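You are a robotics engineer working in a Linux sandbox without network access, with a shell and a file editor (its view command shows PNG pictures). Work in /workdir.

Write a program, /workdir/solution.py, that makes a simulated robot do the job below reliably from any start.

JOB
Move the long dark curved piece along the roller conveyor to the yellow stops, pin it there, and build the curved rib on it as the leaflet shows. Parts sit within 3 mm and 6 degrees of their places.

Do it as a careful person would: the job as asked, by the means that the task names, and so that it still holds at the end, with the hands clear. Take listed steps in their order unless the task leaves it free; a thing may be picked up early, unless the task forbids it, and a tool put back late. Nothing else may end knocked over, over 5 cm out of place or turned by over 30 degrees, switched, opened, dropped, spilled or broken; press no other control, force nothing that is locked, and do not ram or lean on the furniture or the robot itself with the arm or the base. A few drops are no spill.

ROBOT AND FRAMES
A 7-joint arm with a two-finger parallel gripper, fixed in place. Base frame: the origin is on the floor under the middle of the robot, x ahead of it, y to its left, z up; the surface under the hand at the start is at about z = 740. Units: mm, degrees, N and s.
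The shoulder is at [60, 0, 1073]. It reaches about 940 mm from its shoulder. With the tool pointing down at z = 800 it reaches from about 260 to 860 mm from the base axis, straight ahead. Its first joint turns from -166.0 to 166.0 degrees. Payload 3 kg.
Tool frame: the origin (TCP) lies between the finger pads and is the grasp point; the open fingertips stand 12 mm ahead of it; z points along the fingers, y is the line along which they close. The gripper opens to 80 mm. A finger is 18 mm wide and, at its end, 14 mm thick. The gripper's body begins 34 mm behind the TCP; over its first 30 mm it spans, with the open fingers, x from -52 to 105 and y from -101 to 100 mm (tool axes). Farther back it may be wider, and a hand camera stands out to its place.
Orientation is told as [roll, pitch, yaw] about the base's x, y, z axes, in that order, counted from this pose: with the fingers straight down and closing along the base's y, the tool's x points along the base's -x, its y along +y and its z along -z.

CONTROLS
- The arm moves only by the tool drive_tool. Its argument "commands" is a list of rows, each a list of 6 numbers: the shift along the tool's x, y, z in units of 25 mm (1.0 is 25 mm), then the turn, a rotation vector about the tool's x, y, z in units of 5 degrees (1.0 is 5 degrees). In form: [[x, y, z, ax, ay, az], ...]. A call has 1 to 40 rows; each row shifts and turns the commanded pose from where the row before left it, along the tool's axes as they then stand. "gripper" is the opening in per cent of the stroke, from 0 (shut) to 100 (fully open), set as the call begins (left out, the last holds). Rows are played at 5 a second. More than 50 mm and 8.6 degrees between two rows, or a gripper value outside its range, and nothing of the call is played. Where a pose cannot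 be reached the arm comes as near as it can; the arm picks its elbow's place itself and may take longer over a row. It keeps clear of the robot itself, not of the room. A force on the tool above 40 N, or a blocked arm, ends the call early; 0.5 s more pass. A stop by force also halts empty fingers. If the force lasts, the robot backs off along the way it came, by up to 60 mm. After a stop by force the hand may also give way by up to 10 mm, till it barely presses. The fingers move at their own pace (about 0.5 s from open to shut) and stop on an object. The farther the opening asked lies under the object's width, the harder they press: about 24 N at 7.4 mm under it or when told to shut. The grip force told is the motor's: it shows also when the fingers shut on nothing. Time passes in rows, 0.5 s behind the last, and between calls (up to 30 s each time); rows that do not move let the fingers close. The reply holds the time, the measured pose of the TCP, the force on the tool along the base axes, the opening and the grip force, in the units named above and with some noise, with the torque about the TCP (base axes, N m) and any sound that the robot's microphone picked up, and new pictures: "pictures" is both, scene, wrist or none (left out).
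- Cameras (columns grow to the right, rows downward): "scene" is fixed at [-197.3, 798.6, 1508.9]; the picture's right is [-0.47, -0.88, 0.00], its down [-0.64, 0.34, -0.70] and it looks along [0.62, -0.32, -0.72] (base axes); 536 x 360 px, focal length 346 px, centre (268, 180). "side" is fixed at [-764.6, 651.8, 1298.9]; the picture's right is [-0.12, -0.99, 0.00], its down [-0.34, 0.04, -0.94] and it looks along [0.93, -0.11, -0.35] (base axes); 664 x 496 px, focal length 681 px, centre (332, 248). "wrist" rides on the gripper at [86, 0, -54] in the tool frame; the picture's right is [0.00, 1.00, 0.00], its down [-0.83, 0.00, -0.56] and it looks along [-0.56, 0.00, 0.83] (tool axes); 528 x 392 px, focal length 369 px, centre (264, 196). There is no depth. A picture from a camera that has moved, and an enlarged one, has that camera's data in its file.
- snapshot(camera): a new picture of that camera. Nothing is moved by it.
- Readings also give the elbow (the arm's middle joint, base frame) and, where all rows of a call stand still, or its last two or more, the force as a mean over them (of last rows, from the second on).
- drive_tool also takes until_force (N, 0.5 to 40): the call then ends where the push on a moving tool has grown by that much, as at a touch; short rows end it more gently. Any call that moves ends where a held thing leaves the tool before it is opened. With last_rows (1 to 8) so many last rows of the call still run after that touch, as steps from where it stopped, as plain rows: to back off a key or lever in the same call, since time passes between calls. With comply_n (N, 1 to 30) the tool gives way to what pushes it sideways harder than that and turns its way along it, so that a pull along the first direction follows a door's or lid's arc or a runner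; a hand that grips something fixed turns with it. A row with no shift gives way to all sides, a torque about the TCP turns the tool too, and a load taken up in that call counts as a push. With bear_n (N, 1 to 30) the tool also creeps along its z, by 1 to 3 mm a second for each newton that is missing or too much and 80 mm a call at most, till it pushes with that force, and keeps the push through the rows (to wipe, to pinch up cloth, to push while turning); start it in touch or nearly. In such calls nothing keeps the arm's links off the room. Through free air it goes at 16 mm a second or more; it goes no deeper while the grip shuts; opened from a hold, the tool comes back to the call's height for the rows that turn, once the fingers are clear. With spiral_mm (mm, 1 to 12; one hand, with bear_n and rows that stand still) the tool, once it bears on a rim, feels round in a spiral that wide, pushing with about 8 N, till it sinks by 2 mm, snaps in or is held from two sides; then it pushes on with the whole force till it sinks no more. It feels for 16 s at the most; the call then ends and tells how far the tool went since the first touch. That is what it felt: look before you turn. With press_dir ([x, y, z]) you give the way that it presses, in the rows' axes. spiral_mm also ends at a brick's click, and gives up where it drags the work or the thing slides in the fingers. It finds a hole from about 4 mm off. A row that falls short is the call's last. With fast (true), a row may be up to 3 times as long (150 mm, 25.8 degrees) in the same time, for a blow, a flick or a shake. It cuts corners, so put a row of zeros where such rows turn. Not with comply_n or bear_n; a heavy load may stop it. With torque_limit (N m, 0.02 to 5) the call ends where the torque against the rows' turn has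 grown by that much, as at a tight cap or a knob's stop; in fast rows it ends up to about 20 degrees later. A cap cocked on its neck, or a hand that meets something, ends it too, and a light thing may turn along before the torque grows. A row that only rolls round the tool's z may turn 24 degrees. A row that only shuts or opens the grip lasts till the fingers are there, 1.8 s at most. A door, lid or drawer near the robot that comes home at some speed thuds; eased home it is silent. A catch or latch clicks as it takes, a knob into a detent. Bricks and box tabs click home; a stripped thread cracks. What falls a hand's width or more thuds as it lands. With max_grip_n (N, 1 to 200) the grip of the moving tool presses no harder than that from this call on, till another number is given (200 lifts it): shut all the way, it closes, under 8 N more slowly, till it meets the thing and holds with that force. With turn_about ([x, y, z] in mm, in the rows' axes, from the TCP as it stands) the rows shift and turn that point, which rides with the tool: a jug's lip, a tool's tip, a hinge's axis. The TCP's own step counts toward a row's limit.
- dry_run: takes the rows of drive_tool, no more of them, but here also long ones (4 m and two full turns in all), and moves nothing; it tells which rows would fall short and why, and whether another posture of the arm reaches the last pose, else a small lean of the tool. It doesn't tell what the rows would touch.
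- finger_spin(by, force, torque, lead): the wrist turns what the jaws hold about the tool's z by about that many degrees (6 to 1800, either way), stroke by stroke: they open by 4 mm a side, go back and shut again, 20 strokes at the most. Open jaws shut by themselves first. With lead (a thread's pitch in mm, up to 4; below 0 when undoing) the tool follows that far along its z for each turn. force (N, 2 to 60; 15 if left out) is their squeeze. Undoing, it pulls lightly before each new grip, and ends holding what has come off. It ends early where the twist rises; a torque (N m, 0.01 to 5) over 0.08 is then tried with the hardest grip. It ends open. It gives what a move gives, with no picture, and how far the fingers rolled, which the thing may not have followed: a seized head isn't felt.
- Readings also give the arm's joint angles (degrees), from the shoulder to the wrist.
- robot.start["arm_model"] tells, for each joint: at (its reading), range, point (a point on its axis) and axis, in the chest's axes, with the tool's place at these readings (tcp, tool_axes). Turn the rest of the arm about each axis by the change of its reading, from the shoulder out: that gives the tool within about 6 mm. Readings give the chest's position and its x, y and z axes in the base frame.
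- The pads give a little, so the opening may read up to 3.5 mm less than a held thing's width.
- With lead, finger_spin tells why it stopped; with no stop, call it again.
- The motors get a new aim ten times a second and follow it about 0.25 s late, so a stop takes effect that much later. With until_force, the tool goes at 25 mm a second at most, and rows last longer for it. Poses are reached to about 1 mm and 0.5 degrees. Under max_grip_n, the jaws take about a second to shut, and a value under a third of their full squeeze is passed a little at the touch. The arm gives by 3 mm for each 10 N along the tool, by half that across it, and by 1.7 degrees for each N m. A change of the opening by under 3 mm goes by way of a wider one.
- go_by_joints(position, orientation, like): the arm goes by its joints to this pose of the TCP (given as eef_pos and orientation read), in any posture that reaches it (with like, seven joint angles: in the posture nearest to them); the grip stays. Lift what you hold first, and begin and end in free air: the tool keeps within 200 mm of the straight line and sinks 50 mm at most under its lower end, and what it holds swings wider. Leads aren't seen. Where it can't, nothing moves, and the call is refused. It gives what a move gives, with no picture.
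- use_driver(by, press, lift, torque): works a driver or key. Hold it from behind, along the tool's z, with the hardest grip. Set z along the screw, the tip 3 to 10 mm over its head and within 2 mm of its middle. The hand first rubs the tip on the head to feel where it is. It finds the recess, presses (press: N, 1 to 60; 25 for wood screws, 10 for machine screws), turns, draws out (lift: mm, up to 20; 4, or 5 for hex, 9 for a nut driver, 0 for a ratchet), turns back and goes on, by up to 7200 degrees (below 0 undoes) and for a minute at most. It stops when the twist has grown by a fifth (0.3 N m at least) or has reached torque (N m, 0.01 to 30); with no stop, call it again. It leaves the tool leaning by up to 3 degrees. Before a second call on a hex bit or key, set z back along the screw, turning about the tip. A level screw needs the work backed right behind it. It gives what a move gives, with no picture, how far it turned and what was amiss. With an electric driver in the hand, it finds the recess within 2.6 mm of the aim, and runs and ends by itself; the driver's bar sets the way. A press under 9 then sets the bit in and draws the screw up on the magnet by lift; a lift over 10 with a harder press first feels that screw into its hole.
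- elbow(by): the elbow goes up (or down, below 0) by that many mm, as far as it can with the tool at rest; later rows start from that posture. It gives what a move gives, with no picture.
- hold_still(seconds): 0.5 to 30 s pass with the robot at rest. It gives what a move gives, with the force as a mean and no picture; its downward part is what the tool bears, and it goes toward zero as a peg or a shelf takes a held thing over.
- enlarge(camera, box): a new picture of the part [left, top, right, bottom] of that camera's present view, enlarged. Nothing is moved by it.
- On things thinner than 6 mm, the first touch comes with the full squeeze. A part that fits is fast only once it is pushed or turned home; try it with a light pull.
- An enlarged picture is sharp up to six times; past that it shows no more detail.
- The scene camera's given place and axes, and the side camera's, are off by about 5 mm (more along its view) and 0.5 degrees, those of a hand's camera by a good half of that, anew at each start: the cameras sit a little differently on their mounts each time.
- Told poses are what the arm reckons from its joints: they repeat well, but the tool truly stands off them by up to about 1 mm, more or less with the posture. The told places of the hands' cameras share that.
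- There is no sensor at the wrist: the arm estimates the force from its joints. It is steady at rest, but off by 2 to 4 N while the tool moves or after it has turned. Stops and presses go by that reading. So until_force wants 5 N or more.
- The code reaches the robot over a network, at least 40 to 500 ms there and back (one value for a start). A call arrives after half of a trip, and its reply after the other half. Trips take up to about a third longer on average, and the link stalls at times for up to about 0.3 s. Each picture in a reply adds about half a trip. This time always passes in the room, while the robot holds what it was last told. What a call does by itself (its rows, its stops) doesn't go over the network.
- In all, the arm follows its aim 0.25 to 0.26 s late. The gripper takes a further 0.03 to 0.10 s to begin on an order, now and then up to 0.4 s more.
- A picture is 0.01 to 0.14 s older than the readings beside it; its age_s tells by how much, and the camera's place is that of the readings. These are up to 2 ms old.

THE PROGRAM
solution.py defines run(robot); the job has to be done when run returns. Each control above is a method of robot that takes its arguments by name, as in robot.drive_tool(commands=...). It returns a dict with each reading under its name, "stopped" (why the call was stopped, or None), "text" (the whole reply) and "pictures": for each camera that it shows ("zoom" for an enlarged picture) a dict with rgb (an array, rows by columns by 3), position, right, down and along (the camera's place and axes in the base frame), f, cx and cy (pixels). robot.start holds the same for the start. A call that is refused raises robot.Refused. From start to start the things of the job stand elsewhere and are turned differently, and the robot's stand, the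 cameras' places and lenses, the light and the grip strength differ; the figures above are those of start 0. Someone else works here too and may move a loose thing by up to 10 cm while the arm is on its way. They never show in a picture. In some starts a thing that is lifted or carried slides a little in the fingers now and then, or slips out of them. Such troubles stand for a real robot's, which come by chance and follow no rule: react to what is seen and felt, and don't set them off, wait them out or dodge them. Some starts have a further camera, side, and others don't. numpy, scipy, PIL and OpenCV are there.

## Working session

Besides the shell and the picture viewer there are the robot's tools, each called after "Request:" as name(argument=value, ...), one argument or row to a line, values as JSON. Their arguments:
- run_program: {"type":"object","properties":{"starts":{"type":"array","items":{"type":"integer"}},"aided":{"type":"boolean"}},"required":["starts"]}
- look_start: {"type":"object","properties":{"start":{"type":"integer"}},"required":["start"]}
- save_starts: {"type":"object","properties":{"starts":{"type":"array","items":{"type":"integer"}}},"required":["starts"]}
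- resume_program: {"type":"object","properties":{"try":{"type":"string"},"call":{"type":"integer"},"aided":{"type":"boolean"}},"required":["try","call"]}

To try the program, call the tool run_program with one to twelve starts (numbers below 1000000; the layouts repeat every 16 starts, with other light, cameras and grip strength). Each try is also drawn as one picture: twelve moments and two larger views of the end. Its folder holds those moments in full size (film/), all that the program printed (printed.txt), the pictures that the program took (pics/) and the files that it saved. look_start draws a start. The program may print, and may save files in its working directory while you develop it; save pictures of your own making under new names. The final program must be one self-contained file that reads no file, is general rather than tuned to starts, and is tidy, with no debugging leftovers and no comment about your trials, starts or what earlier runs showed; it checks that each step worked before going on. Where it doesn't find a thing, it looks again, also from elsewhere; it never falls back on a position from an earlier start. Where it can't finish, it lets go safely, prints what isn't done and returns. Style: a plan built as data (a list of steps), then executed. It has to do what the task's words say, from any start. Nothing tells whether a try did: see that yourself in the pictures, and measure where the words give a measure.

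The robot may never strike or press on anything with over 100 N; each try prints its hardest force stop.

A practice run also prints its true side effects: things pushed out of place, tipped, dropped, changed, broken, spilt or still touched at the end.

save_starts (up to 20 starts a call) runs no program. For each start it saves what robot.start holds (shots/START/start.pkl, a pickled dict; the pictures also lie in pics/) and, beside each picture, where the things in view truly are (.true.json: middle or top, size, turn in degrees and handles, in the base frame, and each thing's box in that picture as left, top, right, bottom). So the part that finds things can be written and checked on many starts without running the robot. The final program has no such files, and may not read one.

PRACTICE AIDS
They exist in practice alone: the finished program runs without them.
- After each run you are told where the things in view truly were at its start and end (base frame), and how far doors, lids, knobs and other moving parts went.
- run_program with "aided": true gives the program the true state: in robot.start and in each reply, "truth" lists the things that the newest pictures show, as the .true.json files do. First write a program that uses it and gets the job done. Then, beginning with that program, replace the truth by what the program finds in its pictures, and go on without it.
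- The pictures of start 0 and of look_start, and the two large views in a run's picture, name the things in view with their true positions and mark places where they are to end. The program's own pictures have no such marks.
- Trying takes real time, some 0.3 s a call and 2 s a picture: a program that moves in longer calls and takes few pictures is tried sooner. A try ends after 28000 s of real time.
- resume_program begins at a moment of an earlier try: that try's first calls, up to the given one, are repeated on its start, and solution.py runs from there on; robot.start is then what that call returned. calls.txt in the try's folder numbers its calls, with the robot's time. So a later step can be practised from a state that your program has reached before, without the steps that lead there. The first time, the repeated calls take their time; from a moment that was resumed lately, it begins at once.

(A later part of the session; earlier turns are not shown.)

```bash
cd /workdir/dev; cat p4_arm.py; sed -n 1,300p p5_job.py
```

```text
# ---------------------------------------------------------------- the arm

ROW_UNITS = np.array([25, 25, 25, 5, 5, 5])
MOST_ROWS = 40
STROKE = 80.0


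class Trouble(Exception):
    """Something did not go as it should."""


def stretch(tool):
    """How far the upper arm and the forearm have to span for this pose of the tool."""
    wrist = tool[:3, 3] - 207 * tool[:3, 2] - SHOULDER
    along = wrist @ tool[:3, 2]
    return np.hypot(along, np.sqrt(wrist @ wrist - along ** 2) - 88)


def lean_and_yaw(tool):
    """The tool's lean as a rotation vector, and its yaw from the direction that points away from the robot."""
    lean = unit(np.cross(tool[:3, 2], UP)) * angle_between(-tool[:3, 2], UP)
    yaw = heading((turn(*-lean) @ tool @ DOWN)[:3, 0]) - heading(tool[:3, 3] - SHOULDER)
    return lean, (yaw + 135) % 360 - 135


def strain(tool):
    """How awkward a pose of the tool is for the arm; infinite where it is out of reach."""
    span, lean, yaw = stretch(tool), angle_between(-tool[:3, 2], UP), lean_and_yaw(tool)[1]
    if not 230 < span < 714 or abs(yaw - 45) > 150 or lean > 65:
        return np.inf
    return max(0.0, span - 690) / 8 + ((yaw - 20) / 90) ** 2 * (1 + (lean / 35) ** 2) + (lean / 45) ** 4


def way(start, end, step):
    """Poses on the straight way to `end`, in steps that one row can take; the yaw stays in the wrist's range."""
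    ends = []
    for tool in (start, end):
        lean, yaw = lean_and_yaw(tool)
        ends.append(np.r_[tool[:3, 3], lean, yaw + heading(tool[:3, 3] - SHOULDER)])
    change = ends[1] - ends[0]
    count = int(max(np.linalg.norm(change[:3]) / step, (np.linalg.norm(change[3:6]) + abs(change[6])) / 8)) + 1
    return [twist(state[:6]) @ turn(z=state[6]) @ DOWN for state in np.linspace(*ends, count + 1)[1:]]


def arch(heights):
    """The indices at which a string bends that is drawn taut over these evenly spaced heights."""
    bends = [0]
    while (last := bends[-1]) < len(heights) - 1:
        slopes = (heights[last + 1:] - heights[last]) / np.arange(1, len(heights) - last)
        bends.append(last + 1 + np.flatnonzero(slopes > slopes.max() - 0.05)[-1])
    return bends


class Arm:
    """The robot's controls in terms of poses. `pose` is where the tool is, `aim` where it was told to be."""

    def __init__(self, robot):
        self.robot = robot
        self.mount = np.eye(4)
        self.loaded = False
        self.read(robot.start)
        self.aim = self.pose

    def read(self, reply):
        self.pose = shift(*reply["eef_pos"])
        self.pose[:3, :3] = Rotation.from_euler("xyz", reply["orientation"], degrees=True).as_matrix() @ DOWN[:3, :3]
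        self.width, self.force, self.stopped = reply["width"], np.array(reply["force"]), reply["stopped"]
        self.elbow_swing = abs(reply["joint angles"][2])
        if self.loaded and self.width < 2:
            self.loaded, self.aim = False, self.pose
            raise Trouble("the part has slipped out of the hand")
        return reply

    def route(self, targets, step):
        """Poses that lead straight to each target in turn, with a short rest at each."""
        return [pose for start, end in zip((self.aim,) + targets, targets) for pose in way(start, end, step) + [end]]

    def rows(self, poses):
        return [(untwist(inverse(a) @ b) / ROW_UNITS).tolist() for a, b in zip([self.aim] + poses, poses)]

    def reaches(self, *targets):
        """Whether the arm could go through these poses; nothing moves."""
        poses = self.route(targets, 40.0)
        poses = poses[::-(len(poses) // MOST_ROWS + 1)][::-1]
        return "would fall short" not in self.robot.dry_run(commands=self.rows(poses))["text"]

    def move(self, *targets, step=40.0, **options):
        """Goes through these poses until something stops it."""
        poses = self.route(targets, step)
        for first in range(0, len(poses), MOST_ROWS):
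            leg = poses[first:first + MOST_ROWS]
            reply = self.read(self.robot.drive_tool(commands=self.rows(leg), **options))
            if self.stopped or "out of reach" in reply["text"]:
                self.aim = self.pose
                return
            self.aim = leg[-1]

    def go(self, *targets, **options):
        """A move through free air; it has to arrive. What it misses by tells where the aim truly lies."""
        self.move(*targets, **options)
        if not self.stopped and max(apart(self.pose, targets[-1])) > 2.5 and np.linalg.norm(self.force) < 8:
            self.aim = self.pose
            self.move(targets[-1], **options)
        if self.stopped or max(apart(self.pose, targets[-1])) > 2.5:
            raise Trouble(f"the arm did not arrive ({self.stopped or 'blocked or out of reach'})")
        self.aim = self.aim @ twist(0.25 * untwist(inverse(self.aim) @ self.pose))

    def lower(self, level, force):
        """Goes straight down to a level, or until it meets that force."""
        target = raised(self.aim, level - self.aim[2, 3])
        self.move(target, step=2.0, until_force=force)
        if self.stopped:
            self.aim = raised(target, self.pose[2, 3] - level)

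    def skim(self, level):
        """Goes straight down to a level, or to just above what it touches first."""
        self.lower(level, 7.0)
        if self.stopped:
            self.move(raised(self.aim, 1.0))

    def feel_in(self):
        """Bears straight down and feels round for the hole."""
        self.stand(2, bear_n=12.0, spiral_mm=3.5, press_dir=(-self.pose[2, :3]).tolist())
        self.aim = self.pose

    def raise_elbow(self):
        if self.elbow_swing > 35:
            self.read(self.robot.elbow(by=80))
            self.aim = self.pose

    def stand(self, rows=1, **options):
        return self.read(self.robot.drive_tool(commands=[[0.0] * 6] * rows, **options))

    def open(self, width):
        self.loaded = False
        self.stand(3, gripper=float(min(100.0, 100 * width / STROKE)))

    def look(self):
        return View(self.stand(pictures="wrist")["pictures"]["wrist"], self.mount, self.width)


# ---------------------------------------------------------------- the worker

HOVER = 50.0
TRAVEL_MARGIN = 10
SAG = 22.0
RELEASE_PLAY = 12.0
TOLERANCE = 3.0
NUDGE = shift(x=0.8)
# How a part may have shifted in the fingers (along and about the tool's axes), and how far that is doubted.
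SLIDES = [((0.6, 0.6, 1.5, 0.5, 1, 0.5), 0.0), ((4, 0.3, 9, 0.5, 1, 0.5), 0.07), ((4, 0.3, 9, 8, 15, 0.5), 0.14)]
SURVEY = [((x, -100, -30), 20) for x in (-560, -380, -160, 60, 280)] + [((0, 20, 0), 34)]
CLOSE_LOOKS = [((0, -5),), ((65, 0), (-65, 0)), ((0, 34), (115, 0))]
LAYING_SPOTS = [shift(x, y, TABLE) @ turn(z=yaw) for yaw in (0, 90, 180, 270)
                for x, y in [(x, -226) for x in range(-330, 300, 75)] + [(-345, -150), (290, -130)]]
# Directions in the station's frame in which a part is pushed to give it room, and how far; the first leads out
# of the trough between the racks and the conveyor.
PUSHES = [(0, 220), (90, 30), (-90, 50), (180, 70)]
PUSH_AREA = Box(-600, 290, -235, 130, TABLE, 100)
POOR_GRIP = 13.0


@dataclass(eq=False)
class Part:
    """A part and its pose.

    `places` are where it has been or was to go; the first is where the overview shows it.
    `tried` are the grips that have been tried on it; `jams` counts the pushes in a row that have failed.
    """
    kind: Kind
    pose: np.ndarray
    places: list = field(default_factory=list)
    tried: list = field(default_factory=list)
    jams: int = 0

    @property
    def middle(self):
        return apply(self.pose, self.kind.centre)

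    def sits_at(self, pose):
        return self.kind.distance(self.pose, pose) < TOLERANCE

    def times_tried(self, grip):
        return sum(any(np.allclose((spin @ grip.tool)[:3, :3], earlier.tool[:3, :3], atol=0.25)
                       for spin in self.kind.alike) for earlier in self.tried)


class Worker:
    """The arm together with what is known of the bench.

    `parts` are those whose poses are known; the poses of the `missing` ones tell where to look first.
    `overview` holds the first pictures of the whole bench. `done` gives, for the name of each finished step, the part that it has put in place.
    """

    def __init__(self, robot):
        self.arm = Arm(robot)
        self.first_views = [View(picture) for picture in robot.start["pictures"].values()]
        self.station = None
        self.parts, self.missing, self.overview, self.done = [], [], [], {}
        self.held = self.in_hand = self.work = None

    def things(self, *without):
        """What may hide a part, as (shape, pose) pairs."""
        return [(FURNITURE, self.station)] + [(part.kind.shape, part.pose) for part in self.parts if part not in without]

    def ground(self, margin, *without):
        station = shift(z=-TABLE_HEIGHT) if self.station is None else self.station
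        return Ground(station, [part for part in self.parts if part not in without + (self.held,)], margin)

    def forget(self, part):
        """Counts a part as missing, and the steps that placed it as not done."""
        self.parts.remove(part)
        self.missing.append(part)
        self.done = {name: placed for name, placed in self.done.items() if placed is not part}

    # ------------------------------------------------------------ moving and looking

    def travel(self, target):
        """Goes to a pose over the lowest arch that keeps the hand and its load clear."""
        points = hand_points(self.arm.width)
        if self.held:
            sagged = inverse(self.arm.pose) @ raised(self.arm.pose @ self.in_hand, -SAG)
            points = np.vstack([points, apply(sagged, self.held.kind.skin)])
        poses = [self.arm.aim] + way(self.arm.aim, target, 10)
        lifts = np.maximum(0, TRAVEL_MARGIN - self.ground(TRAVEL_MARGIN).gap(poses, points))
        self.arm.go(*[raised(poses[k], lifts[k]) for k in arch(lifts) if lifts[k] > 0], target,
                    step=30.0 if self.held else 40.0)

    def look_from(self, tool):
        self.travel(tool)
        self.arm.raise_elbow()
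        if self.arm.width < STROKE - 3:
            self.arm.open(STROKE)
        return self.arm.look()

    def look_at(self, point, distance, *angles):
        """Pictures of a point from those (yaw, pitch) angles that can be reached.

        Yaw 0 is from the robot's side; pitch 34 looks straight down.
        """
        camera = (CAMERA_IN_TOOL @ shift(z=distance))[:3, 3]
        ground, views = self.ground(20), []
        for yaw, pitch in angles:
            for lean in range(0, 45, 4):
                tool = (shift(*point) @ turn(z=heading(point - SHOULDER)) @ turn(y=-lean) @ turn(z=yaw)
                        @ turn(y=pitch) @ DOWN @ shift(*-camera))
                if (strain(tool) < np.inf and stretch(tool) < 695 and ground.gap(tool, hand_points(STROKE)) > 20
                        and self.arm.reaches(tool)):
                    views.append(self.look_from(tool))
                    break
        return views

    def fitted(self, part, guess, views, spread, reach):
        """The pose near a guess in which the views show the part, and how well they do."""
        kind, others = part.kind, self.things(part)
        pose, support = fit_pose(kind.shape, guess, views, spread, others, reach, shift(*Part(kind, guess).middle))
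        painted = max(colour_share(view, kind, pose, others) for view in views) > 0.5
        return pose, support * painted

    def measure(self, part, views, spread, reach=3.0, least=0.55):
        """Corrects a part's pose by the views; a part that they do not show there is missing."""
        pose, support = self.fitted(part, part.pose, views, spread, reach)
        if support < least:
            self.forget(part)
            raise Trouble(f"the {part.kind.name} is not where it should be")
        part.pose = pose

    # ------------------------------------------------------------ finding parts

    def survey(self):
        """Pictures of the whole bench, taken from the same poses each time."""
        if self.overview:
            return [self.look_from(view.tool) for view in self.overview]
        views = []
        for spot, pitch in SURVEY:
            point = apply(self.station, spot)
            views += self.look_at(point, 400, (heading(self.station[:3, 1]) - heading(point - SHOULDER), pitch))
        self.overview = views
        return views

    def news(self, views):
        """A survey's views with only the edges that are new since the overview and not due to known parts."""
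        if views is self.overview:
            return views
        gone = [apply(part.places[0], part.kind.fine_skin) for part in self.parts + self.missing
                if part.places and (part in self.missing or not part.sits_at(part.places[0]))]
        result = []
        for view, earlier in zip(views, self.overview):
            known = [apply(part.pose, visible_edges(view, part.kind.shape, part.pose, self.things(part))[0])
                     for part in self.parts]
            result.append(view.news(earlier, np.vstack(gone + known)))
        return result

    def sightings(self, view, sought):
        """Poses in which a view seems to show a missing part at rest, and how well, the likeliest first."""
        kind, ground = sought.kind, self.ground(0)
        fits = [self.fitted(sought, guess, [view], (3, 3, 3, 4, 4, 4), 4.0)
                for rest, level in itertools.product(kind.rests, kind.levels)
                for guess in outline_matches(view, kind, rest, self.station[2, 3] + level)
                if -25 < ground.gap(guess, kind.skin) < 25]
        result, pixels = [], [view.project(part.middle) for part in self.parts if part.kind is kind]
        for pose, support in sorted(fits, key=lambda pair: -pair[1]):
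            pixel = view.project(Part(kind, pose).middle)
            if support > 0.45 and all(np.linalg.norm(pixel - other) > 12 for other in pixels):
                result.append((pose, support))
                pixels.append(pixel)
        return result

    def leads(self, sought, views, news):
        """Poses near which a missing part may be, each with the support that a closer look has to reach.

        First come places that are known for its kind, then what has changed, then whatever has its outline.
        """
        kind = sought.kind
        places = [place for part in self.parts + self.missing if part.kind is kind for place in part.places]
        for place in [sought.pose] + places:
            if not self.knows(kind, place) and self.fitted(sought, place, views, (3, 3, 3, 4, 4, 4), 3.0)[1] > 0.55:
                yield place, 0.7
        if news is not views and kind.scatter is TUMBLED:
            for point in busiest_places(news, kind.colour, self.ground(0).grid(12), 11)[:4]:
                yield shift(*point - kind.centre), 0.62
        doubtful = []
        elsewhere = (view for angles in ((0, -10), (80, 0), (-80, 0)) for view in self.look_at(sought.middle, 340, angles))
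        for view in itertools.chain(sorted(views, key=lambda view: view.off_axis(sought.middle)), elsewhere):
            for pose, support in self.sightings(view, sought)[:3]:
                if support > 0.65:
                    yield pose, 0.72
                else:
                    doubtful.append((support, pose))
        for _, pose in sorted(doubtful, key=lambda pair: -pair[0])[:5]:
            yield pose, 0.72

    def knows(self, kind, pose):
        return any(np.linalg.norm(part.middle - apply(pose, kind.centre)) < 6 for part in self.parts if part.kind is kind)

    def best_fit(self, sought, guesses, views, reach):
        fits = [self.fitted(sought, guess, views, (4, 4, 4, 6, 6, 4), reach) for guess in guesses]
        return max(fits, key=lambda pair: pair[1] * (not self.knows(sought.kind, pair[0])))

    def examine(self, sought, guess, views):
        """Looks at a lead from more and more sides; gives the pose that suits best and how well it does."""
        kind, ground, middle = sought.kind, self.ground(0), Part(sought.kind, guess).middle
        about = shift(*middle) @ turn(z=heading(guess[:3, 0]))
        far, near, pose = sorted(views, key=lambda view: view.off_axis(middle))[:2], [], guess
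        for number, angles in enumerate(CLOSE_LOOKS):
            near += self.look_at(middle, kind.sight, *angles)
            starts = [pose] + (scatter_search(kind, guess, far + near, kind.scatter, about, ground) if number else [])
            pose, support = self.best_fit(sought, starts, far[:1] + near, 3.0 if number else 5.0)
            if kind.pitch:
                starts = [pose @ on_arc(count * kind.pitch) for count in (0, -1, 1)]
                pose, support = self.best_fit(sought, starts, far[:1] + near, 3.0)
            if support > (0.8, 0.74, 0)[number] or number and support < 0.55:
                break
        plausible = near and not self.knows(kind, pose) and self.ground(2).gap(pose, kind.skin) < 6
        return pose, support * bool(plausible)

    def settled(self, kind, pose):
        """The pose made to rest squarely on the ground, where it all but does."""
        for rest, spin in itertools.product(kind.rests, kind.alike):
            square = levelled(pose @ spin @ inverse(rest.pose)) @ rest.pose
            if np.abs(apply(square, kind.core) - apply(pose @ spin, kind.core)).max() < 1.6:
                gap = self.ground(0).gap(square, kind.skin)
                return raised(square, -gap) if abs(gap) < 3 else square
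        return pose

    def search(self):
        """Looks over the bench, checks on the loose parts and finds those that are missing."""
        views = self.survey()
        for part in [part for part in self.parts if part not in self.done.values()]:
            if self.fitted(part, part.pose, views, (1, 1, 1, 1, 1, 1), 2.0)[1] < 0.6:
                self.forget(part)
        for sought in self.missing[::-1]:
            news = self.news(views)
            for guess, least in self.leads(sought, views, news):
                pose, support = self.examine(sought, guess, news)
                if support > least:
                    break
            else:
                raise Trouble(f"a {sought.kind.name} is nowhere to be seen")
            sought.pose = pose if sought.kind.distance(pose, sought.pose) < 2 else self.settled(sought.kind, pose)
            sought.places = sought.places or [sought.pose]
            self.missing.remove(sought)
            self.parts.append(sought)

    def loose(self, kind):
        """The parts of a kind that are not yet fitted, all of them found."""
        if self.missing:
            self.search()
        return [part for part in self.parts if part.kind is kind and (kind is LONG or part not in self.done.values())]

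    # ------------------------------------------------------------ gripping

    def choose_grip(self, part, pose, grips, outlook):
        """The cost of the easiest grip that has room and suits the work, and that grip, for a part at this pose.

        outlook(part, in_hand, width) gives the cost of the work and the tool's pose at its end.
        """
        roomy, tight = self.ground(4, part), self.ground(1, part)
        least, best = np.inf, None
        for cost, grip in sorted(((grip.cost + strain(pose @ grip.tool), grip) for grip in grips),
                                 key=lambda pair: pair[0]):
            tool = pose @ grip.tool
            if cost >= least:
                break
            if roomy.gap(tool, hand_points(grip.width, grip.width + grip.play)) < 0.5:
                cost, grip = cost + 3, replace(grip, play=7.0)
                if tight.gap(tool, hand_points(grip.width, grip.width + grip.play)) < 0.5:
                    continue
            further, end = outlook(part, inverse(grip.tool), grip.width)
            cost += further + 2 * part.times_tried(grip)
            if cost < least and self.arm.reaches(raised(tool, HOVER), tool, raised(end, HOVER), end):
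                least, best = cost, grip
        return least, best

    def rough_grips(self, part):
        """Grips from above, as deep as there is room for, that need not be square to the part."""
        ground, cloud = self.ground(1, part), apply(part.pose, part.kind.fine_skin[::3])
        size = np.linalg.norm(cloud - part.middle, axis=1).max()
        for yaw, roll, lean, offset in itertools.product(range(0, 360, 15), (0, -4, 4, -12, 12), (0, -18, 18, -32, 32),
                                                         size * np.array([0, -0.15, 0.15, -0.3, 0.3])):
            tool = shift(*part.middle) @ turn(z=yaw) @ shift(offset) @ turn(roll, lean) @ DOWN
            local = apply(inverse(tool), cloud)
            across = local[np.abs(local[:, 0]) < PAD_HALF_WIDTH, 1]
            if not len(across) or np.ptp(across) > STROKE - 12:
                continue
            tool = tool @ shift(y=(across.min() + across.max()) / 2)
            tool = raised(tool, max(0.0, 1 - ground.gap(tool, hand_points(np.ptp(across), np.ptp(across) + 7))))
            local = apply(inverse(tool), cloud)
            pinched = local[(np.abs(local[:, 0]) < PAD_HALF_WIDTH) & (local[:, 2] < PAD_END - 1.5)]
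            if len(pinched) < 10 or np.ptp(pinched[:, 1]) < 0.8 * np.ptp(across) or local[:, 2].min() < -32:
                continue
            sides = [pinched[sign * pinched[:, 1] > (sign * pinched[:, 1]).max() - 1].mean(0) for sign in (1, -1)]
            skew = angle_between(sides[0] - sides[1], np.array([0.0, 1.0, 0.0]))
            shallow = max(sides[0][2], sides[1][2], 4.0)
            off_centre = np.linalg.norm((apply(tool, (sides[0] + sides[1]) / 2) - part.middle)[:2])
            cost = ((skew / 8) ** 2 + shallow + off_centre / 5 + abs(roll) / 4 + abs(lean) / 10
                    + max(0.0, np.ptp(across) - 42) / 6)
            grip = Grip(inverse(part.pose) @ tool, np.ptp(across), cost, feel=shallow > 4)
            if cost + 2 * part.times_tried(grip) < POOR_GRIP + part.jams:
```

```bash
cd /workdir/dev; sed -n 300,650p p5_job.py; cat tail.py ev.sh judge.py
```

```text
            if cost + 2 * part.times_tried(grip) < POOR_GRIP + part.jams:
                yield grip

    def grasp(self, part, grip):
        """Looks at the part once more from just above it, then goes down and shuts the hand on it."""
        self.arm.open(grip.width + grip.play)
        self.travel(raised(part.pose @ grip.tool, HOVER))
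        self.measure(part, [self.arm.look()], (2, 2, 0.7, 0, 0, 2))
        part.tried.append(grip)
        target = part.pose @ grip.tool
        self.arm.go(raised(target, 40), step=15)
        self.arm.skim(target[2, 3] - (5 if grip.feel else 0))
        if self.arm.pose[2, 3] < target[2, 3] + 4:
            self.arm.open(0.0)
        if self.arm.stopped or not 0.6 * grip.width < self.arm.width < grip.width + 3:
            self.arm.open(grip.width + grip.play)
            self.forget(part)
            raise Trouble(f"the fingers did not close on the {part.kind.name}")
        unsquared = untwist(inverse(self.arm.pose) @ target) * [1, 0, 1, 0, 1, 0]
        self.held, self.in_hand, self.arm.loaded = part, twist(unsquared) @ inverse(grip.tool), True

    def pick_up(self, kind, outlook):
        """Takes a loose part in a grip that suits the work; one that lies awkwardly is first laid out afresh."""
        self.work = outlook
        for _ in range(6):
            parts = self.loose(kind)
            choices = [self.choose_grip(part, part.pose, kind.all_grips, outlook) + (part,) for part in parts]
            _, grip, part = min(choices, key=lambda choice: choice[0])
            if grip:
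                self.grasp(part, grip)
                return self.arm.go(raised(self.arm.pose, 15), step=8)
            part = max(parts, key=lambda part: not any(part.sits_at(self.station @ rack) for rack in kind.racks))
            laying = self.laying_out(part)
            _, grip = self.choose_grip(part, part.pose, self.rough_grips(part), laying)
            if grip:
                self.grasp(part, grip)
                self.lay_down(laying)
            else:
                self.push(part)
        raise Trouble(f"the {kind.name} cannot be gripped as it lies")

    def look_in_hand(self):
        """Finds how the held part truly sits between the fingers, and gives the picture."""
        part, view = self.held, self.arm.look()
        fits = []
        for spread, doubt in SLIDES:
            guess = view.tool @ self.in_hand
            if doubt:
                guess = scatter_search(part.kind, raised(guess, -8), [view], spread, view.tool)[0]
            pose, support = fit_pose(part.kind.shape, guess, [view], np.clip(spread, 0.5, 2), self.things(part), 3.0,
                                     view.tool)
            fits.append((support - doubt, pose))
        support, part.pose = max(fits, key=lambda pair: pair[0])
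        if support < 0.5:
            raise Trouble(f"the {part.kind.name} is not seen in the hand")
        self.in_hand = inverse(view.tool) @ part.pose
        return view

    def release(self):
        """Opens the hand and lifts it clear."""
        self.held.pose = self.arm.pose @ self.in_hand
        self.held = None
        self.arm.open(self.arm.width + RELEASE_PLAY)
        self.arm.go(raised(self.arm.aim, HOVER), step=20)

    # ------------------------------------------------------------ putting things right

    def push_path(self, part, angle, length):
        """The poses of the shut hand on the longest clear push of a part in that direction."""
        ground, hand = self.ground(2, part), hand_points(0.0)
        frame = shift(*part.middle) @ turn(z=heading(self.station[:3, 0]) + angle)
        cloud = apply(inverse(frame) @ part.pose, part.kind.fine_skin)
        side = cloud[cloud[:, 0] < cloud[:, 0].min() + 10, 1].mean()
        lane = cloud[np.abs(cloud[:, 1] - side) < PAD_HALF_WIDTH]
        rear = lane[lane[:, 0] < lane[:, 0].min() + 3]
        length = max((x for x in range(length) if PUSH_AREA.holds(apply(inverse(self.station) @ frame, [x, 0, 0]))),
                     default=1)
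        paths = [[]]
        for yaw, half in ((0, PAD_HALF_WIDTH), (180, PAD_HALF_WIDTH), (90, FINGER_END), (270, FINGER_END)):
            start = shift(rear[:, 0].min() - half - 4, side, rear[:, 2].max() - 2 + PAD_END) @ turn(z=yaw) @ DOWN
            path = [frame @ shift(x) @ start for x in range(0, length + 1, 4)]
            room = np.minimum.accumulate([ground.gap(tool, hand) - 1.2 if strain(tool) < 9 else -1 for tool in path])
            room = np.minimum(room[room > 0], np.ptp(rear[:, 2]) + 6)
            paths.append([raised(tool, -room[-1]) for tool in path[:len(room)]])
        return max(paths, key=lambda path: len(path) > 5 and len(path) + 10 - strain(path[0]))

    def push(self, part):
        """Shifts a part that offers no good grip with the shut fingers; after a jam in another direction."""
        for _ in PUSHES:
            path = self.push_path(part, *PUSHES[part.jams % len(PUSHES)])
            part.jams += 1
            if path and self.arm.reaches(raised(path[0], HOVER), path[0], path[-1]):
                self.travel(raised(path[0], HOVER))
                self.arm.open(0.0)
                self.arm.skim(path[0][2, 3])
                self.arm.move(path[-1] @ inverse(path[0]) @ self.arm.aim, step=5, until_force=10.0)
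                if apart(self.arm.pose, path[0])[0] > 18:
                    part.jams = 0
                part.pose = self.arm.pose @ inverse(path[0]) @ part.pose
                self.forget(part)
                return self.arm.go(raised(self.arm.pose, HOVER), step=20)

    def laying_out(self, part):
        """The outlook for laying a part on a clear piece of the table, turned so that it can be gripped for its work."""
        kind, ground = part.kind, self.ground(15, part)
        poses = [self.station @ spot @ kind.rests[0].pose for spot in LAYING_SPOTS
                 if apply(spot @ kind.rests[0].pose, kind.skin)[:, 1].min() > TABLE_EDGE + 10]
        places = [(min(30.0, self.choose_grip(part, pose, kind.grips, self.work)[0])
                   + np.linalg.norm(pose[:3, 3] - part.middle) / 200, pose)
                  for pose in poses if ground.gap(pose, kind.skin) > -1]
        places = sorted(places, key=lambda pair: pair[0])[:12]

        def outlook(_, in_hand, width):
            least, best = np.inf, None
            for (cost, laid), spin, most in itertools.product(places, kind.alike[::len(kind.alike) // 8 + 1], (45, 25)):
                tool = laid @ spin @ inverse(in_hand)
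                lean = lean_and_yaw(tool)[0]
                excess = max(0.0, np.linalg.norm(lean) - most)
                tool = shift(*laid[:3, 3]) @ turn(*-unit(lean) * excess) @ shift(*-laid[:3, 3]) @ tool
                tool = raised(tool, -ground.gap(tool @ in_hand, kind.skin))
                cost += strain(tool) + excess / 10 - places[0][0]
                if cost < least and ground.gap(tool, hand_points(width + RELEASE_PLAY)) > -0.5:
                    least, best = cost, tool
            return least, best

        return outlook

    def lay_down(self, outlook):
        """Puts the held part where the outlook says, or for want of a place on what is under it."""
        part = self.held
        _, tool = outlook(part, self.in_hand, self.arm.width) if outlook else (None, None)
        if tool is not None:
            self.travel(raised(tool, SAG + 15))
        self.arm.lower(self.station[2, 3] + TABLE, 7.0)
        self.forget(part)
        self.release()

    def clear_hand(self, right_here):
        """Lifts the hand off the work and empties it; a part that it has lost counts as missing."""
        if self.held and not self.arm.loaded:
            self.forget(self.held)
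            self.held = None
        if self.held and self.held.kind is LONG:
            self.release()
        if self.arm.pose[2, 3] < TABLE_HEIGHT + 150:
            self.arm.move(raised(self.arm.pose, 30), step=10)
        if self.held:
            self.lay_down(None if right_here else self.laying_out(self.held))

    def recover(self):
        """Leaves the hand empty and clear after a trouble."""
        for right_here in (False, False, True, True):
            try:
                return self.clear_hand(right_here)
            except (Trouble, self.arm.robot.Refused) as trouble:
                print(f"clearing the hand: {trouble}")


# ---------------------------------------------------------------- the steps

def find_station(worker, step):
    """Finds the fixture, and from several views of it how the hand's camera truly sits."""
    guess, score = max(map(station_in, worker.first_views), key=lambda pair: pair[1])
    spots = [apply(turn(z=angle), [700, 0, TABLE_HEIGHT]) for angle in (30, 0, 60, -30, 90, -60)]
    if score > 2.5:
        spots.insert(0, apply(guess, [0, -60, 0]))
    for view in (view for spot in spots for view in worker.look_at(spot, 400, (0, 15))):
        station, score = station_in(view)
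        if score > 3.5:
            station, support = fit_pose(FIT_UP_PLATE, station, [view], (8, 8, 8, 0, 0, 2), reach=10.0)
            if support > 0.4:
                break
    else:
        raise Trouble("the fixture is not to be seen")
    worker.station = station
    views = ([view] + worker.look_at(apply(station, [150, 10, 0]), 220, (-80, 0), (0, -15), (0, 34), (100, 0))
             + worker.look_at(apply(station, [-140, 10, 0]), 220, (100, 10), (0, 10)))
    mount, station, worst = calibrate(views, station)
    if worst < 0.5:
        raise Trouble("the views of the fixture do not agree")
    worker.arm.mount, worker.station = mount, station
    worker.parts = [Part(kind, station @ rack, [station @ rack]) for kind in KINDS for rack in kind.racks]
    worker.missing = [Part(kind, station @ shift(*area)) for kind in KINDS for area in kind.areas]


def find_parts(worker, step):
    worker.search()


def way_points(worker, step, part):
    """The step's way points that still lie ahead of the part."""
    return [via for via in (worker.station @ via for via in step.vias) if apply(inverse(via), part.middle)[0] < 0]


def slide(worker, step):
    """Draws the long piece over the rollers and the plate to its seat, without lifting it."""
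    piece, = worker.loose(LONG)
    goal = worker.station @ step.seat
    route = way_points(worker, step, piece) + [goal @ NUDGE]
    ground = worker.ground(3, piece)

    def outlook(_, in_hand, width):
        tools = [raised(pose, piece.pose[2, 3] - pose[2, 3]) @ inverse(in_hand) for pose in [piece.pose] + route]
        sweep = [tool for start, end in zip(tools, tools[1:]) for tool in way(start, end, 6)]
        clear = min(ground.gap(sweep, hand_points(width)).min(), ground.gap(tools[-1], hand_points(width + RELEASE_PLAY)))
        return max(map(strain, tools[1:])) if clear > 0 else np.inf, tools[-1]

    if LONG.distance(piece.pose, goal) > step.within:
        _, grip = worker.choose_grip(piece, piece.pose, LONG.grips, outlook)
        if not grip:
            raise Trouble("the long piece cannot be gripped as it lies")
        worker.grasp(piece, grip)
        worker.arm.move(*[raised(pose, piece.pose[2, 3] - pose[2, 3]) @ inverse(worker.in_hand) for pose in route],
                        step=step.pace)
        worker.release()
        piece.pose = raised(levelled(piece.pose), goal[2, 3] - piece.pose[2, 3])
        worker.measure(piece, [worker.arm.look()] + worker.look_at(piece.middle, 300, (0, 25)), (4, 4, 0.3, 0, 0, 2), 5.0)
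    if LONG.distance(piece.pose, goal) > step.within:
        raise Trouble("the long piece has not come to its place")
    piece.tried.clear()
    return piece


def fit(worker, step):
    """Picks up a part, seats it in its host and lets go."""
    kind, host, arm = step.kind, worker.done[step.host], worker.arm
    for part in worker.loose(kind):
        if part.sits_at(host.pose @ step.seat):
            return part

    def outlook(part, in_hand, width, margin=2):
        ground, seats = worker.ground(margin, part), [host.pose @ step.seat @ spin for spin in kind.alike]
        if ground.gap(seats[0], kind.skin) > -kind.tab - 2.5:
            for tool in sorted((seat @ inverse(in_hand) for seat in seats), key=strain):
                if strain(tool) < np.inf and ground.gap(tool, hand_points(width, width + RELEASE_PLAY)) > margin - 0.5:
                    return strain(tool), tool
        return np.inf, None

    def seated_tool():
        _, tool = outlook(worker.held, worker.in_hand, arm.width, margin=0)
        if tool is None:
            raise Trouble(f"the {kind.name} cannot be seated as it is held")
        return tool

    worker.pick_up(kind, outlook)
    part = worker.held
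    part.places.append(host.pose @ step.seat)
    for via in way_points(worker, step, part):
        if arm.reaches(via @ inverse(worker.in_hand)):
            worker.travel(via @ inverse(worker.in_hand))
    for _ in range(3):
        aside = host.pose @ shift(y=-step.aside) @ inverse(host.pose)
        worker.travel(raised(aside @ seated_tool(), kind.tab + SAG + TRAVEL_MARGIN + 2))
        worker.measure(host, [worker.look_in_hand()], (1.5, 1.5, 1, 0, 0, 0.5))
        target = seated_tool()
        arm.go(raised(target, kind.tab + 8), step=10)
        arm.lower(target[2, 3] - 12, 14.0)
        if arm.pose[2, 3] > target[2, 3] + 1.5:
            arm.feel_in()
        if arm.pose[2, 3] < target[2, 3] + 2:
            break
        arm.go(raised(arm.pose, 12), step=8)
    else:
        raise Trouble(f"the {kind.name} does not go in")
    worker.release()
    check_seat(worker, step, part, [arm.look()])
    return part


def check_seat(worker, step, part, views):
    """Raises a trouble unless the views show the part in the step's seat."""
    part.pose = seat = (worker.done[step.host].pose if step.host else worker.station) @ step.seat
    worker.measure(part, views, (1, 1, 2, 2, 2, 1), least=0.5)
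    if not part.sits_at(seat):
        worker.forget(part)
        raise Trouble(f"the {part.kind.name} is not in its seat")
    part.pose = levelled(part.pose)


def inspect(worker, step):
    """Looks along the rib and checks each part that has been fitted."""
    views = [view for x in (-110, 0, 110)
             for view in worker.look_at(apply(worker.station, [x, 20, 30]), 240, (0, -10))]
    last_steps = {worker.done[earlier.name]: earlier for earlier in PLAN if worker.done.get(earlier.name)}
    for part, earlier in last_steps.items():
        check_seat(worker, earlier, part, views)


# ---------------------------------------------------------------- the plan

@dataclass
class Step:
    """One step of the plan.

    seat: where its part goes, in the frame of the part of the step `host`, or else of the station.
    aside: how far short of the seat a part that would hide its host is held for the last look.
    vias: way points of the part, in the station's frame.
    pace, within: a slide's length a row and how near it has to come.
    """
    name: str
    action: callable
    kind: Kind = None
    seat: np.ndarray = None
    host: str = ""
    aside: float = 0.0
    vias: tuple = ()
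    pace: float = 0.0
    within: float = 0.0


BASE, TOP = "long piece to the stops", "short strip"
PLAN = [
    Step("find the fixture", find_station),
    Step("find the parts", find_parts),
    Step("long piece onto the plate", slide, LONG, shift(-45, 1), vias=(shift(-250, 1),), pace=16, within=70),
    Step(BASE, slide, LONG, LONG_SEAT, vias=(shift(-6, -3) @ LONG_SEAT,), pace=5, within=2.5),
    *[Step(f"pin {n}", fit, PIN, on_arc(length, THICK), BASE) for n, length in enumerate(PIN_ARCS[::-1], 1)],
    *[Step(f"web {n}", fit, WEB, on_arc(length, THICK) @ turn(z=90), BASE) for n, length in enumerate(WEB_ARCS[::-1], 1)],
    Step("check the pins and webs", inspect),
    Step(TOP, fit, STRIP, shift(z=THICK + 40), BASE, aside=50, vias=(shift(-330, 15, 60),)),
    *[Step(f"lug {n}", fit, LUG, on_arc(length, THICK), TOP) for n, length in enumerate(LUG_ARCS[::-2], 1)],
    Step("lifting eye", fit, EYE, on_arc(LUG_ARCS[1], THICK), TOP),
    Step("check the rib", inspect),
]
MOST_TRIES = 8


def run(robot):
    """Does the first step of the plan that is not done, until all are or one has been tried too often."""
    worker, tries = Worker(robot), collections.Counter()
    while left := [step for step in PLAN if step.name not in worker.done]:
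        step = left[0]
        tries[step.name] += 1
        if tries[step.name] > MOST_TRIES:
            print("Not done:", ", ".join(step.name for step in left))
            return
        try:
            placed = step.action(worker, step)
            worker.done[step.name] = placed
        except (Trouble, robot.Refused) as trouble:
            print(f"{step.name}: {trouble}")
            worker.recover()
    print("The rib is built.")


# ================================================================ development only
import pickle as _pk, time as _time, traceback as _tb
np.set_printoptions(precision=2, suppress=True, linewidth=200)
_D = {"fits": [], "views": [], "calls": [], "states": [], "w": None}
_SHAPES = {id(v): k for k, v in list(globals().items()) if k.endswith("_SHAPE") or k in ("FIT_UP_PLATE", "FINGER", "FURNITURE", "FIXED")}
_name = lambda shape: _SHAPES.get(id(shape), "FIXED")
def _rel(p):
    w = _D["w"]
    return untwist(p if w is None or w.station is None else inverse(w.station) @ p)
_view_init = View.__init__
def _vi(self, picture, *a, **k):
    _view_init(self, picture, *a, **k); self.n = len(_D["views"]); self.args = a
    _D["views"].append(({k: v for k, v in picture.items()}, a))
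View.__init__ = _vi
_fit = fit_pose
def fit_pose(shape, pose, views, spread, others=(), reach=3.0, about=None, **k):
    out = _fit(shape, pose, views, spread, others, reach, about, **k)
    _D["fits"].append(dict(shape=_name(shape), guess=pose, views=[v.n for v in views], cams=[v.pose for v in views], spread=spread,
                           others=[(_name(s), p) for s, p in others], reach=reach, about=about, pose=out[0], support=out[1]))
    if not _D.get("quiet"): print(f"   fit#{len(_D['fits'])-1} {_name(shape)} v{[v.n for v in views]} sup {out[1]:.2f} at {_rel(out[0])} moved {untwist(inverse(pose if about is None else about) @ out[0] @ inverse(pose) @ (pose if about is None else about))}")
    return out
_read = Arm.read
def _rd(self, reply):
    _D["ncalls"] += 1
    try: r = _read(self, reply)
    except Trouble:
        _D["calls"].append({k: v for k, v in reply.items() if k != "pictures"})
        print(f"  c{len(_D['calls'])-1} t{reply['t']:.0f} {_rel(self.pose)[:3]} SLIPPED", (self.stopped or "")[:20]); raise
    _D["calls"].append({k: v for k, v in reply.items() if k != "pictures"})
    extra = [l for l in reply["text"].splitlines() if not l.startswith(("t:", "eef", "orient", "force", "torque", "width", "finger_f", "joint", "elbow", "chest", "mean force", "stopped in row", "picture", "wrist"))]
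    lean, yaw = lean_and_yaw(self.pose)
    extra = [l for l in extra if not l.startswith(("truth", "true", "stops so", "joints allow"))]
    print(f"  c{len(_D['calls'])-1} t{reply['t']:.0f} {_rel(self.pose)[:3]} lean {np.linalg.norm(lean):.1f} yaw {yaw:.1f} st {stretch(self.pose):.0f} w {self.width} f {self.force}", (self.stopped or "")[:50], " ".join(extra)[:200])
    return r
Arm.read = _rd
_winit = Worker.__init__
def _wi(self, robot):
    _D["w"] = None; _winit(self, robot); _D["w"] = self
Worker.__init__ = _wi
def _state(w):
    return dict(call=_D["ncalls"], mount=w.arm.mount, station=w.station, parts=[(p.kind.name, p.pose) for p in w.parts],
                missing=[(p.kind.name, p.pose) for p in w.missing], places=[list(p.places) for p in w.parts + w.missing], overview=[v.n for v in w.overview], done={k: p and w.parts.index(p) for k, p in w.done.items()})
_D["ncalls"] = -1
_reaches = Arm.reaches
def _rc(self, *t):
    ok = _reaches(self, *t); _D["ncalls"] += 1
    if not ok: print("   dry_run: short")
    return ok
Arm.reaches = _rc
_grasp = Worker.grasp
def _gr(self, part, grip):
    print(f"   GRASP {part.kind.name} at {_rel(part.pose)} grip {untwist(grip.tool @ DOWN)} w {grip.width:.1f} cost {grip.cost:.1f} play {grip.play} feel {grip.feel}")
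    return _grasp(self, part, grip)
Worker.grasp = _gr
_examine = Worker.examine
def _ex(self, sought, guess, views):
    n = len(_D["views"]); st = _state(self); out = _examine(self, sought, guess, views)
    _D.setdefault("exams", []).append(dict(kind=sought.kind.name, hint=sought.pose, guess=guess, far=[v.n for v in views], views=list(range(n, len(_D["views"]))), out=out, state=st, call=len(_D["calls"]) - 1))
    tr = [t for c in _D["calls"][-6:] for t in c.get("truth") or [] if t["name"][-5:] == sought.kind.name[-5:]]
    mid = apply(out[0], (sought.kind.skin.max(0) + sought.kind.skin.min(0)) / 2)
    t = min(tr, key=lambda t: np.linalg.norm(t["centre"] - mid)) if tr else None
    print(f"   EXAM#{len(_D['exams'])-1} {sought.kind.name} guess {_rel(guess)[:3].round()} -> {_rel(out[0]).round()} tilt {angle_between(out[0][:3, 2], UP):.0f} sup {out[1]:.2f} views {len(_D['views']) - n}", t and f"true err {np.linalg.norm(t['centre'] - mid):.1f} tilt {t['tilt']}")
    return out
Worker.examine = _ex
_sight = Worker.sightings
def _sg(self, view, sought):
    _D["quiet"] = True; out = _sight(self, view, sought); _D["quiet"] = False
    _D.setdefault("sights", []).append(dict(kind=sought.kind.name, hint=sought.pose, view=view.n, out=out, state=_state(self), call=len(_D["calls"]) - 1))
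    print(f"   SIGHT#{len(_D['sights'])-1} {sought.kind.name} v{view.n}:", [(_rel(p)[:3].round().tolist(), round(s, 2)) for p, s in out[:4]], f"cpu {_time.process_time():.0f}")
    return out
Worker.sightings = _sg
_survey0 = Worker.survey
def _sv(self):
    out = _survey0(self); _D.setdefault("surveys", []).append(dict(views=[v.n for v in out], state=_state(self))); print("   SURVEY", [v.n for v in out])
    return out
Worker.survey = _sv
def _wrap(action):
    def act(worker, step):
        _D["states"].append((step.name, _state(worker)))
        print(f"== {step.name} (call {_D['ncalls']}, cpu {_time.process_time():.0f})")
        try:
            return action(worker, step)
        except Trouble as t:
            print("!! trouble:", t); _D.setdefault("troubles", []).append(f"{step.name}: {t}"); raise
        finally:
            if action.__name__ == "find_station" and worker.station is not None:
                print("   mount", untwist(worker.arm.mount), "station", untwist(worker.station))
    return act
for _s in PLAN: _s.action = _wrap(_s.action)
_run = run
def run(robot):
    try:
        _run(robot)
    except Exception:
        print(_tb.format_exc())
    finally:
        _w, _D["w"] = _D["w"], None
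        _pk.dump(_D, open("log.pkl", "wb"))
        print("." + " " * 2300 + ".")
        print("SLIPS", [t.split(":")[0] for t in _D.get("troubles", []) if "slipped" in t], "TROUBLES", [t[:70] for t in _D.get("troubles", []) if "slipped" not in t], "LEFT", [s.name for s in PLAN if s.name not in _w.done], "cpu", round(_time.process_time()), "calls", len(_D["calls"]), "views", len(_D["views"]))
_push = Worker.push
def _ps(self, part):
    print("   GRASP-PUSH", part.kind.name, part.jams); return _push(self, part)
Worker.push = _ps
#!/bin/bash
# ev.sh run_start [from] : events only
grep -h "^==\|!!\|EXAM\|GRASP\|FORCED\|SKIP\|SLIPPED\|clearing\|dry_run\|Traceback\|Error" /workdir/runs/$1/printed.txt | sed -n "/${2:-==}/,/${3:-XXXX}/p" | sed -e 's/  */ /g' -e 's/\. / /g' -e 's/\.\]/]/g' -e 's/\(\.[0-9]\)[0-9]/\1/g' | uniq -c | sed 's/^ *1 //' | cut -c1-190
"""judge.py run : events per start"""
import sys,glob,re,collections
for r in sorted(glob.glob('/workdir/runs/%s_*'%sys.argv[1]),key=lambda r:int(r.split('start')[-1])):
    T=open(r+'/printed.txt').read()
    tr=[l for l in T.splitlines() if re.match(r'^(find|long piece|pin \d|web \d|check the|short strip|lug \d|lifting eye|clearing|Not done|Traceback)',l)]
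    print(r.split('/')[-1],'BUILT' if 'The rib is built' in T else 'FAILED',[l[:60] for l in tr])
```

```bash
cd /workdir/runs/032_start25; ls; sed -n '/== pin 2 (call 103/,/== pin 2 (call 137/p' printed.txt | cut -c1-230 | head -70
```

```text
calls.txt
film
film.png
log.pkl
pics
printed.txt
solution.py
== pin 2 (call 103, cpu 33)
   GRASP locating pin at [-146.79  -69.59  -25.     -0.     -0.     44.19] grip [ 0.  0. 14.  0. -0. 45.] w 19.0 cost 0.0 play 7.0 feel False
  c79 t219 [153.59  -0.51  75.35] lean 20.1 yaw 4.9 st 684 w 26.4 f [-0.5  0.6  0.3]  
  c80 t222 [-146.96  -69.88   37.95] lean 0.1 yaw 3.8 st 603 w 26.4 f [-0.6 -0.8  0.2]  
  c81 t223 [-146.89  -69.95   37.95] lean 0.1 yaw 3.8 st 603 w 26.4 f [-0.7 -0.6  0.4]  
   fit#63 PIN_SHAPE v[31] sup 0.88 at [-147.04  -68.9   -24.7    -0.     -0.     44.37] moved [0.31 0.67 0.3  0.   0.   0.18]
  c82 t225 [-146.75  -69.1    28.95] lean 0.1 yaw 3.8 st 604 w 26.4 f [-0.8 -0.7  1.6]  
  c83 t228 [-146.75  -68.82    7.95] lean 0.1 yaw 3.8 st 606 w 26.4 f [-0.1 -0.1  1.2] stopped in row 14: the force on the tool changed b 
  c84 t229 [-146.89  -68.96    9.25] lean 0.1 yaw 3.8 st 606 w 26.4 f [ 0.6  0.9 -0.1]  
  c85 t231 [-146.82  -69.03    9.25] lean 0.1 yaw 3.8 st 606 w 26.4 f [ 0.8  1.  -0.2]  
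!! trouble: the fingers did not close on the locating pin
pin 2: the fingers did not close on the locating pin
  c86 t233 [-146.61  -69.25   39.15] lean 0.1 yaw 3.8 st 603 w 26.4 f [ 0.9  1.2 -3.1]  
== pin 2 (call 112, cpu 34)
  c87 t236 [-550.82 -154.65  273.85] lean 16.6 yaw -29.7 st 692 w 26.4 f [-0.1  0.5 -0.5]  
  c88 t238 [-550.47 -154.44  273.85] lean 16.6 yaw -29.6 st 692 w 79.8 f [ 0.   0.6 -0.8]  
  c89 t239 [-550.47 -154.44  273.85] lean 16.6 yaw -29.6 st 692 w 79.8 f [ 0.   0.6 -0.7]  
  c90 t241 [-379.78 -135.97  277.35] lean 19.6 yaw -16.1 st 666 w 79.8 f [0.1 3.  0.6]  
  c91 t242 [-379.78 -135.83  276.55] lean 19.6 yaw -16.1 st 666 w 79.8 f [0.4 3.  0.8]  
  c92 t245 [-160.08 -135.93  277.15] lean 20.0 yaw 3.8 st 648 w 79.8 f [ 1.1  1.5 -1.1]  
  c93 t246 [-160.65 -135.93  276.85] lean 20.0 yaw 3.8 st 648 w 79.8 f [ 0.9  1.2 -1.2]  
  c94 t249 [  58.06 -135.33  277.85] lean 20.0 yaw 22.7 st 691 w 79.8 f [-0.4  1.1 -1.1]  
  c95 t251 [  59.76 -135.75  277.55] lean 20.0 yaw 22.8 st 691 w 79.8 f [-0.5  1.5 -0.6]  
  c96 t253 [ 242.36 -186.72  264.15] lean 12.2 yaw 37.0 st 677 w 79.8 f [ 0.4  2.1 -0.3]  
  c97 t254 [ 242.22 -186.57  264.35] lean 12.2 yaw 36.9 st 677 w 79.8 f [ 0.5  2.  -0.5]  
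  c98 t257 [-38.34 -83.83 288.55] lean 10.0 yaw 11.7 st 662 w 79.8 f [ 1.6  1.1 -0.2]  
  c99 t258 [-37.64 -83.97 288.45] lean 9.9 yaw 11.8 st 662 w 79.8 f [ 1.4  1.  -0.3]  
   SURVEY [32, 33, 34, 35, 36, 37]
   fit#64 WEB_SHAPE v[32, 33, 34, 35, 36, 37] sup 0.77 at [-125.84 -159.59  -37.12    0.48    0.38   90.12] moved [ 0.38 -0.54  0.18  0.43  0.34  0.12]
   fit#65 WEB_SHAPE v[32, 33, 34, 35, 36, 37] sup 0.80 at [-171.9  -159.68  -37.22    0.35    0.47   90.45] moved [ 0.3  -0.51  0.08  0.31  0.42  0.45]
   fit#66 WEB_SHAPE v[32, 33, 34, 35, 36, 37] sup 0.79 at [-217.9  -159.8   -36.95    0.23    0.36   89.98] moved [ 0.19 -0.57  0.35  0.2   0.33 -0.02]
   fit#67 WEB_SHAPE v[32, 33, 34, 35, 36, 37] sup 0.81 at [-263.61 -159.71  -37.32    0.45   -0.43   90.05] moved [ 0.2  -0.77 -0.02  0.4  -0.38  0.05]
   fit#68 LUG_SHAPE v[32, 33, 34, 35, 36, 37] sup 0.91 at [ -40.68 -159.57  -37.62    0.34    0.08   90.24] moved [ 0.4  -0.56 -0.32  0.3   0.07  0.24]
   fit#69 LUG_SHAPE v[32, 33, 34, 35, 36, 37] sup 0.76 at [  51.42 -159.35  -37.05   -0.11   -0.21   90.48] moved [ 0.57 -0.38  0.25 -0.1  -0.19  0.48]
   fit#70 EYE_SHAPE v[32, 33, 34, 35, 36, 37] sup 0.84 at [   5.39 -159.32  -37.61    0.24   -0.06   90.43] moved [ 0.59 -0.44 -0.31  0.22 -0.06  0.43]
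   fit#71 STRIP_SHAPE v[32, 33, 34, 35, 36, 37] sup 0.72 at [-473.98 -124.07  -36.19   -0.66   -0.      6.3 ] moved [ 0.12 -0.48 -0.16 -0.49  0.44  0.01]
   fit#72 PIN_SHAPE v[32, 33, 34, 35, 36, 37] sup 0.84 at [-146.23  -69.14  -24.08   -0.2    -0.65   44.14] moved [ 0.38 -0.73  0.62 -0.43 -0.51 -0.23]
  c100 t263 [-150.48 -104.39   85.65] lean 5.1 yaw -0.1 st 549 w 79.8 f [ 0.9  1.1 -1. ]  
  c101 t264 [-150.06 -104.39   85.75] lean 5.1 yaw -0.1 st 549 w 79.8 f [ 0.7  1.2 -0.6]  
   fit#73 PIN_SHAPE v[34, 38] sup 0.91 at [-146.88  -69.1   -24.97   -1.38    0.82   43.5 ] moved [ 0.01 -0.23 -0.27 -0.93  1.26 -0.87]
   EXAM#4 locating pin guess [-147.  -69.  -25.] -> [-147.  -69.  -25.   -1.    1.   43.] tilt 2 sup 0.91 views 1 None
   GRASP locating pin at [-146.88  -69.1   -24.97   -1.38    0.82   43.5 ] grip [ -4.48  -4.48  17.02  15.69 -37.89  43.12] w 19.0 cost 4.0 play 7.0 feel True
  c102 t267 [-150.06 -104.39   85.75] lean 5.1 yaw -0.1 st 549 w 26.1 f [ 1.   1.2 -0.7]  
  c103 t269 [-147.17  -74.34   42.35] lean 38.4 yaw 3.0 st 506 w 26.1 f [ 2.4 -1.1 -1.6]  
  c104 t270 [-146.96  -74.41   42.15] lean 38.4 yaw 3.1 st 506 w 26.1 f [ 2.3 -0.9 -1.5]  
   fit#74 PIN_SHAPE v[39] sup 0.78 at [-147.1   -68.8   -24.6    -1.38    0.81   43.72] moved [ 0.05  0.37  0.37  0.   -0.    0.22]
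  c105 t272 [-146.68  -74.55   31.95] lean 38.4 yaw 3.1 st 509 w 26.1 f [ 2.2 -0.2 -0.4]  
  c106 t276 [-147.1   -74.83   -0.15] lean 38.4 yaw 3.0 st 519 w 26.1 f [ 0.1 -1.2 -0.7] stopped in row 19: the force on the tool changed b 
  c107 t278 [-147.24  -74.97    1.05] lean 38.4 yaw 3.0 st 518 w 26.1 f [ 0.  -1.  -1.5]  
  c108 t279 [-147.24  -74.97    1.05] lean 38.4 yaw 3.0 st 518 w 26.1 f [ 0.  -1.  -1.5]  
!! trouble: the fingers did not close on the locating pin
pin 2: the fingers did not close on the locating pin
  c109 t281 [-146.89  -75.75   30.95] lean 38.4 yaw 3.1 st 508 w 26.1 f [ 0.6 -0.4 -0.8]  
== pin 2 (call 137, cpu 36)
```

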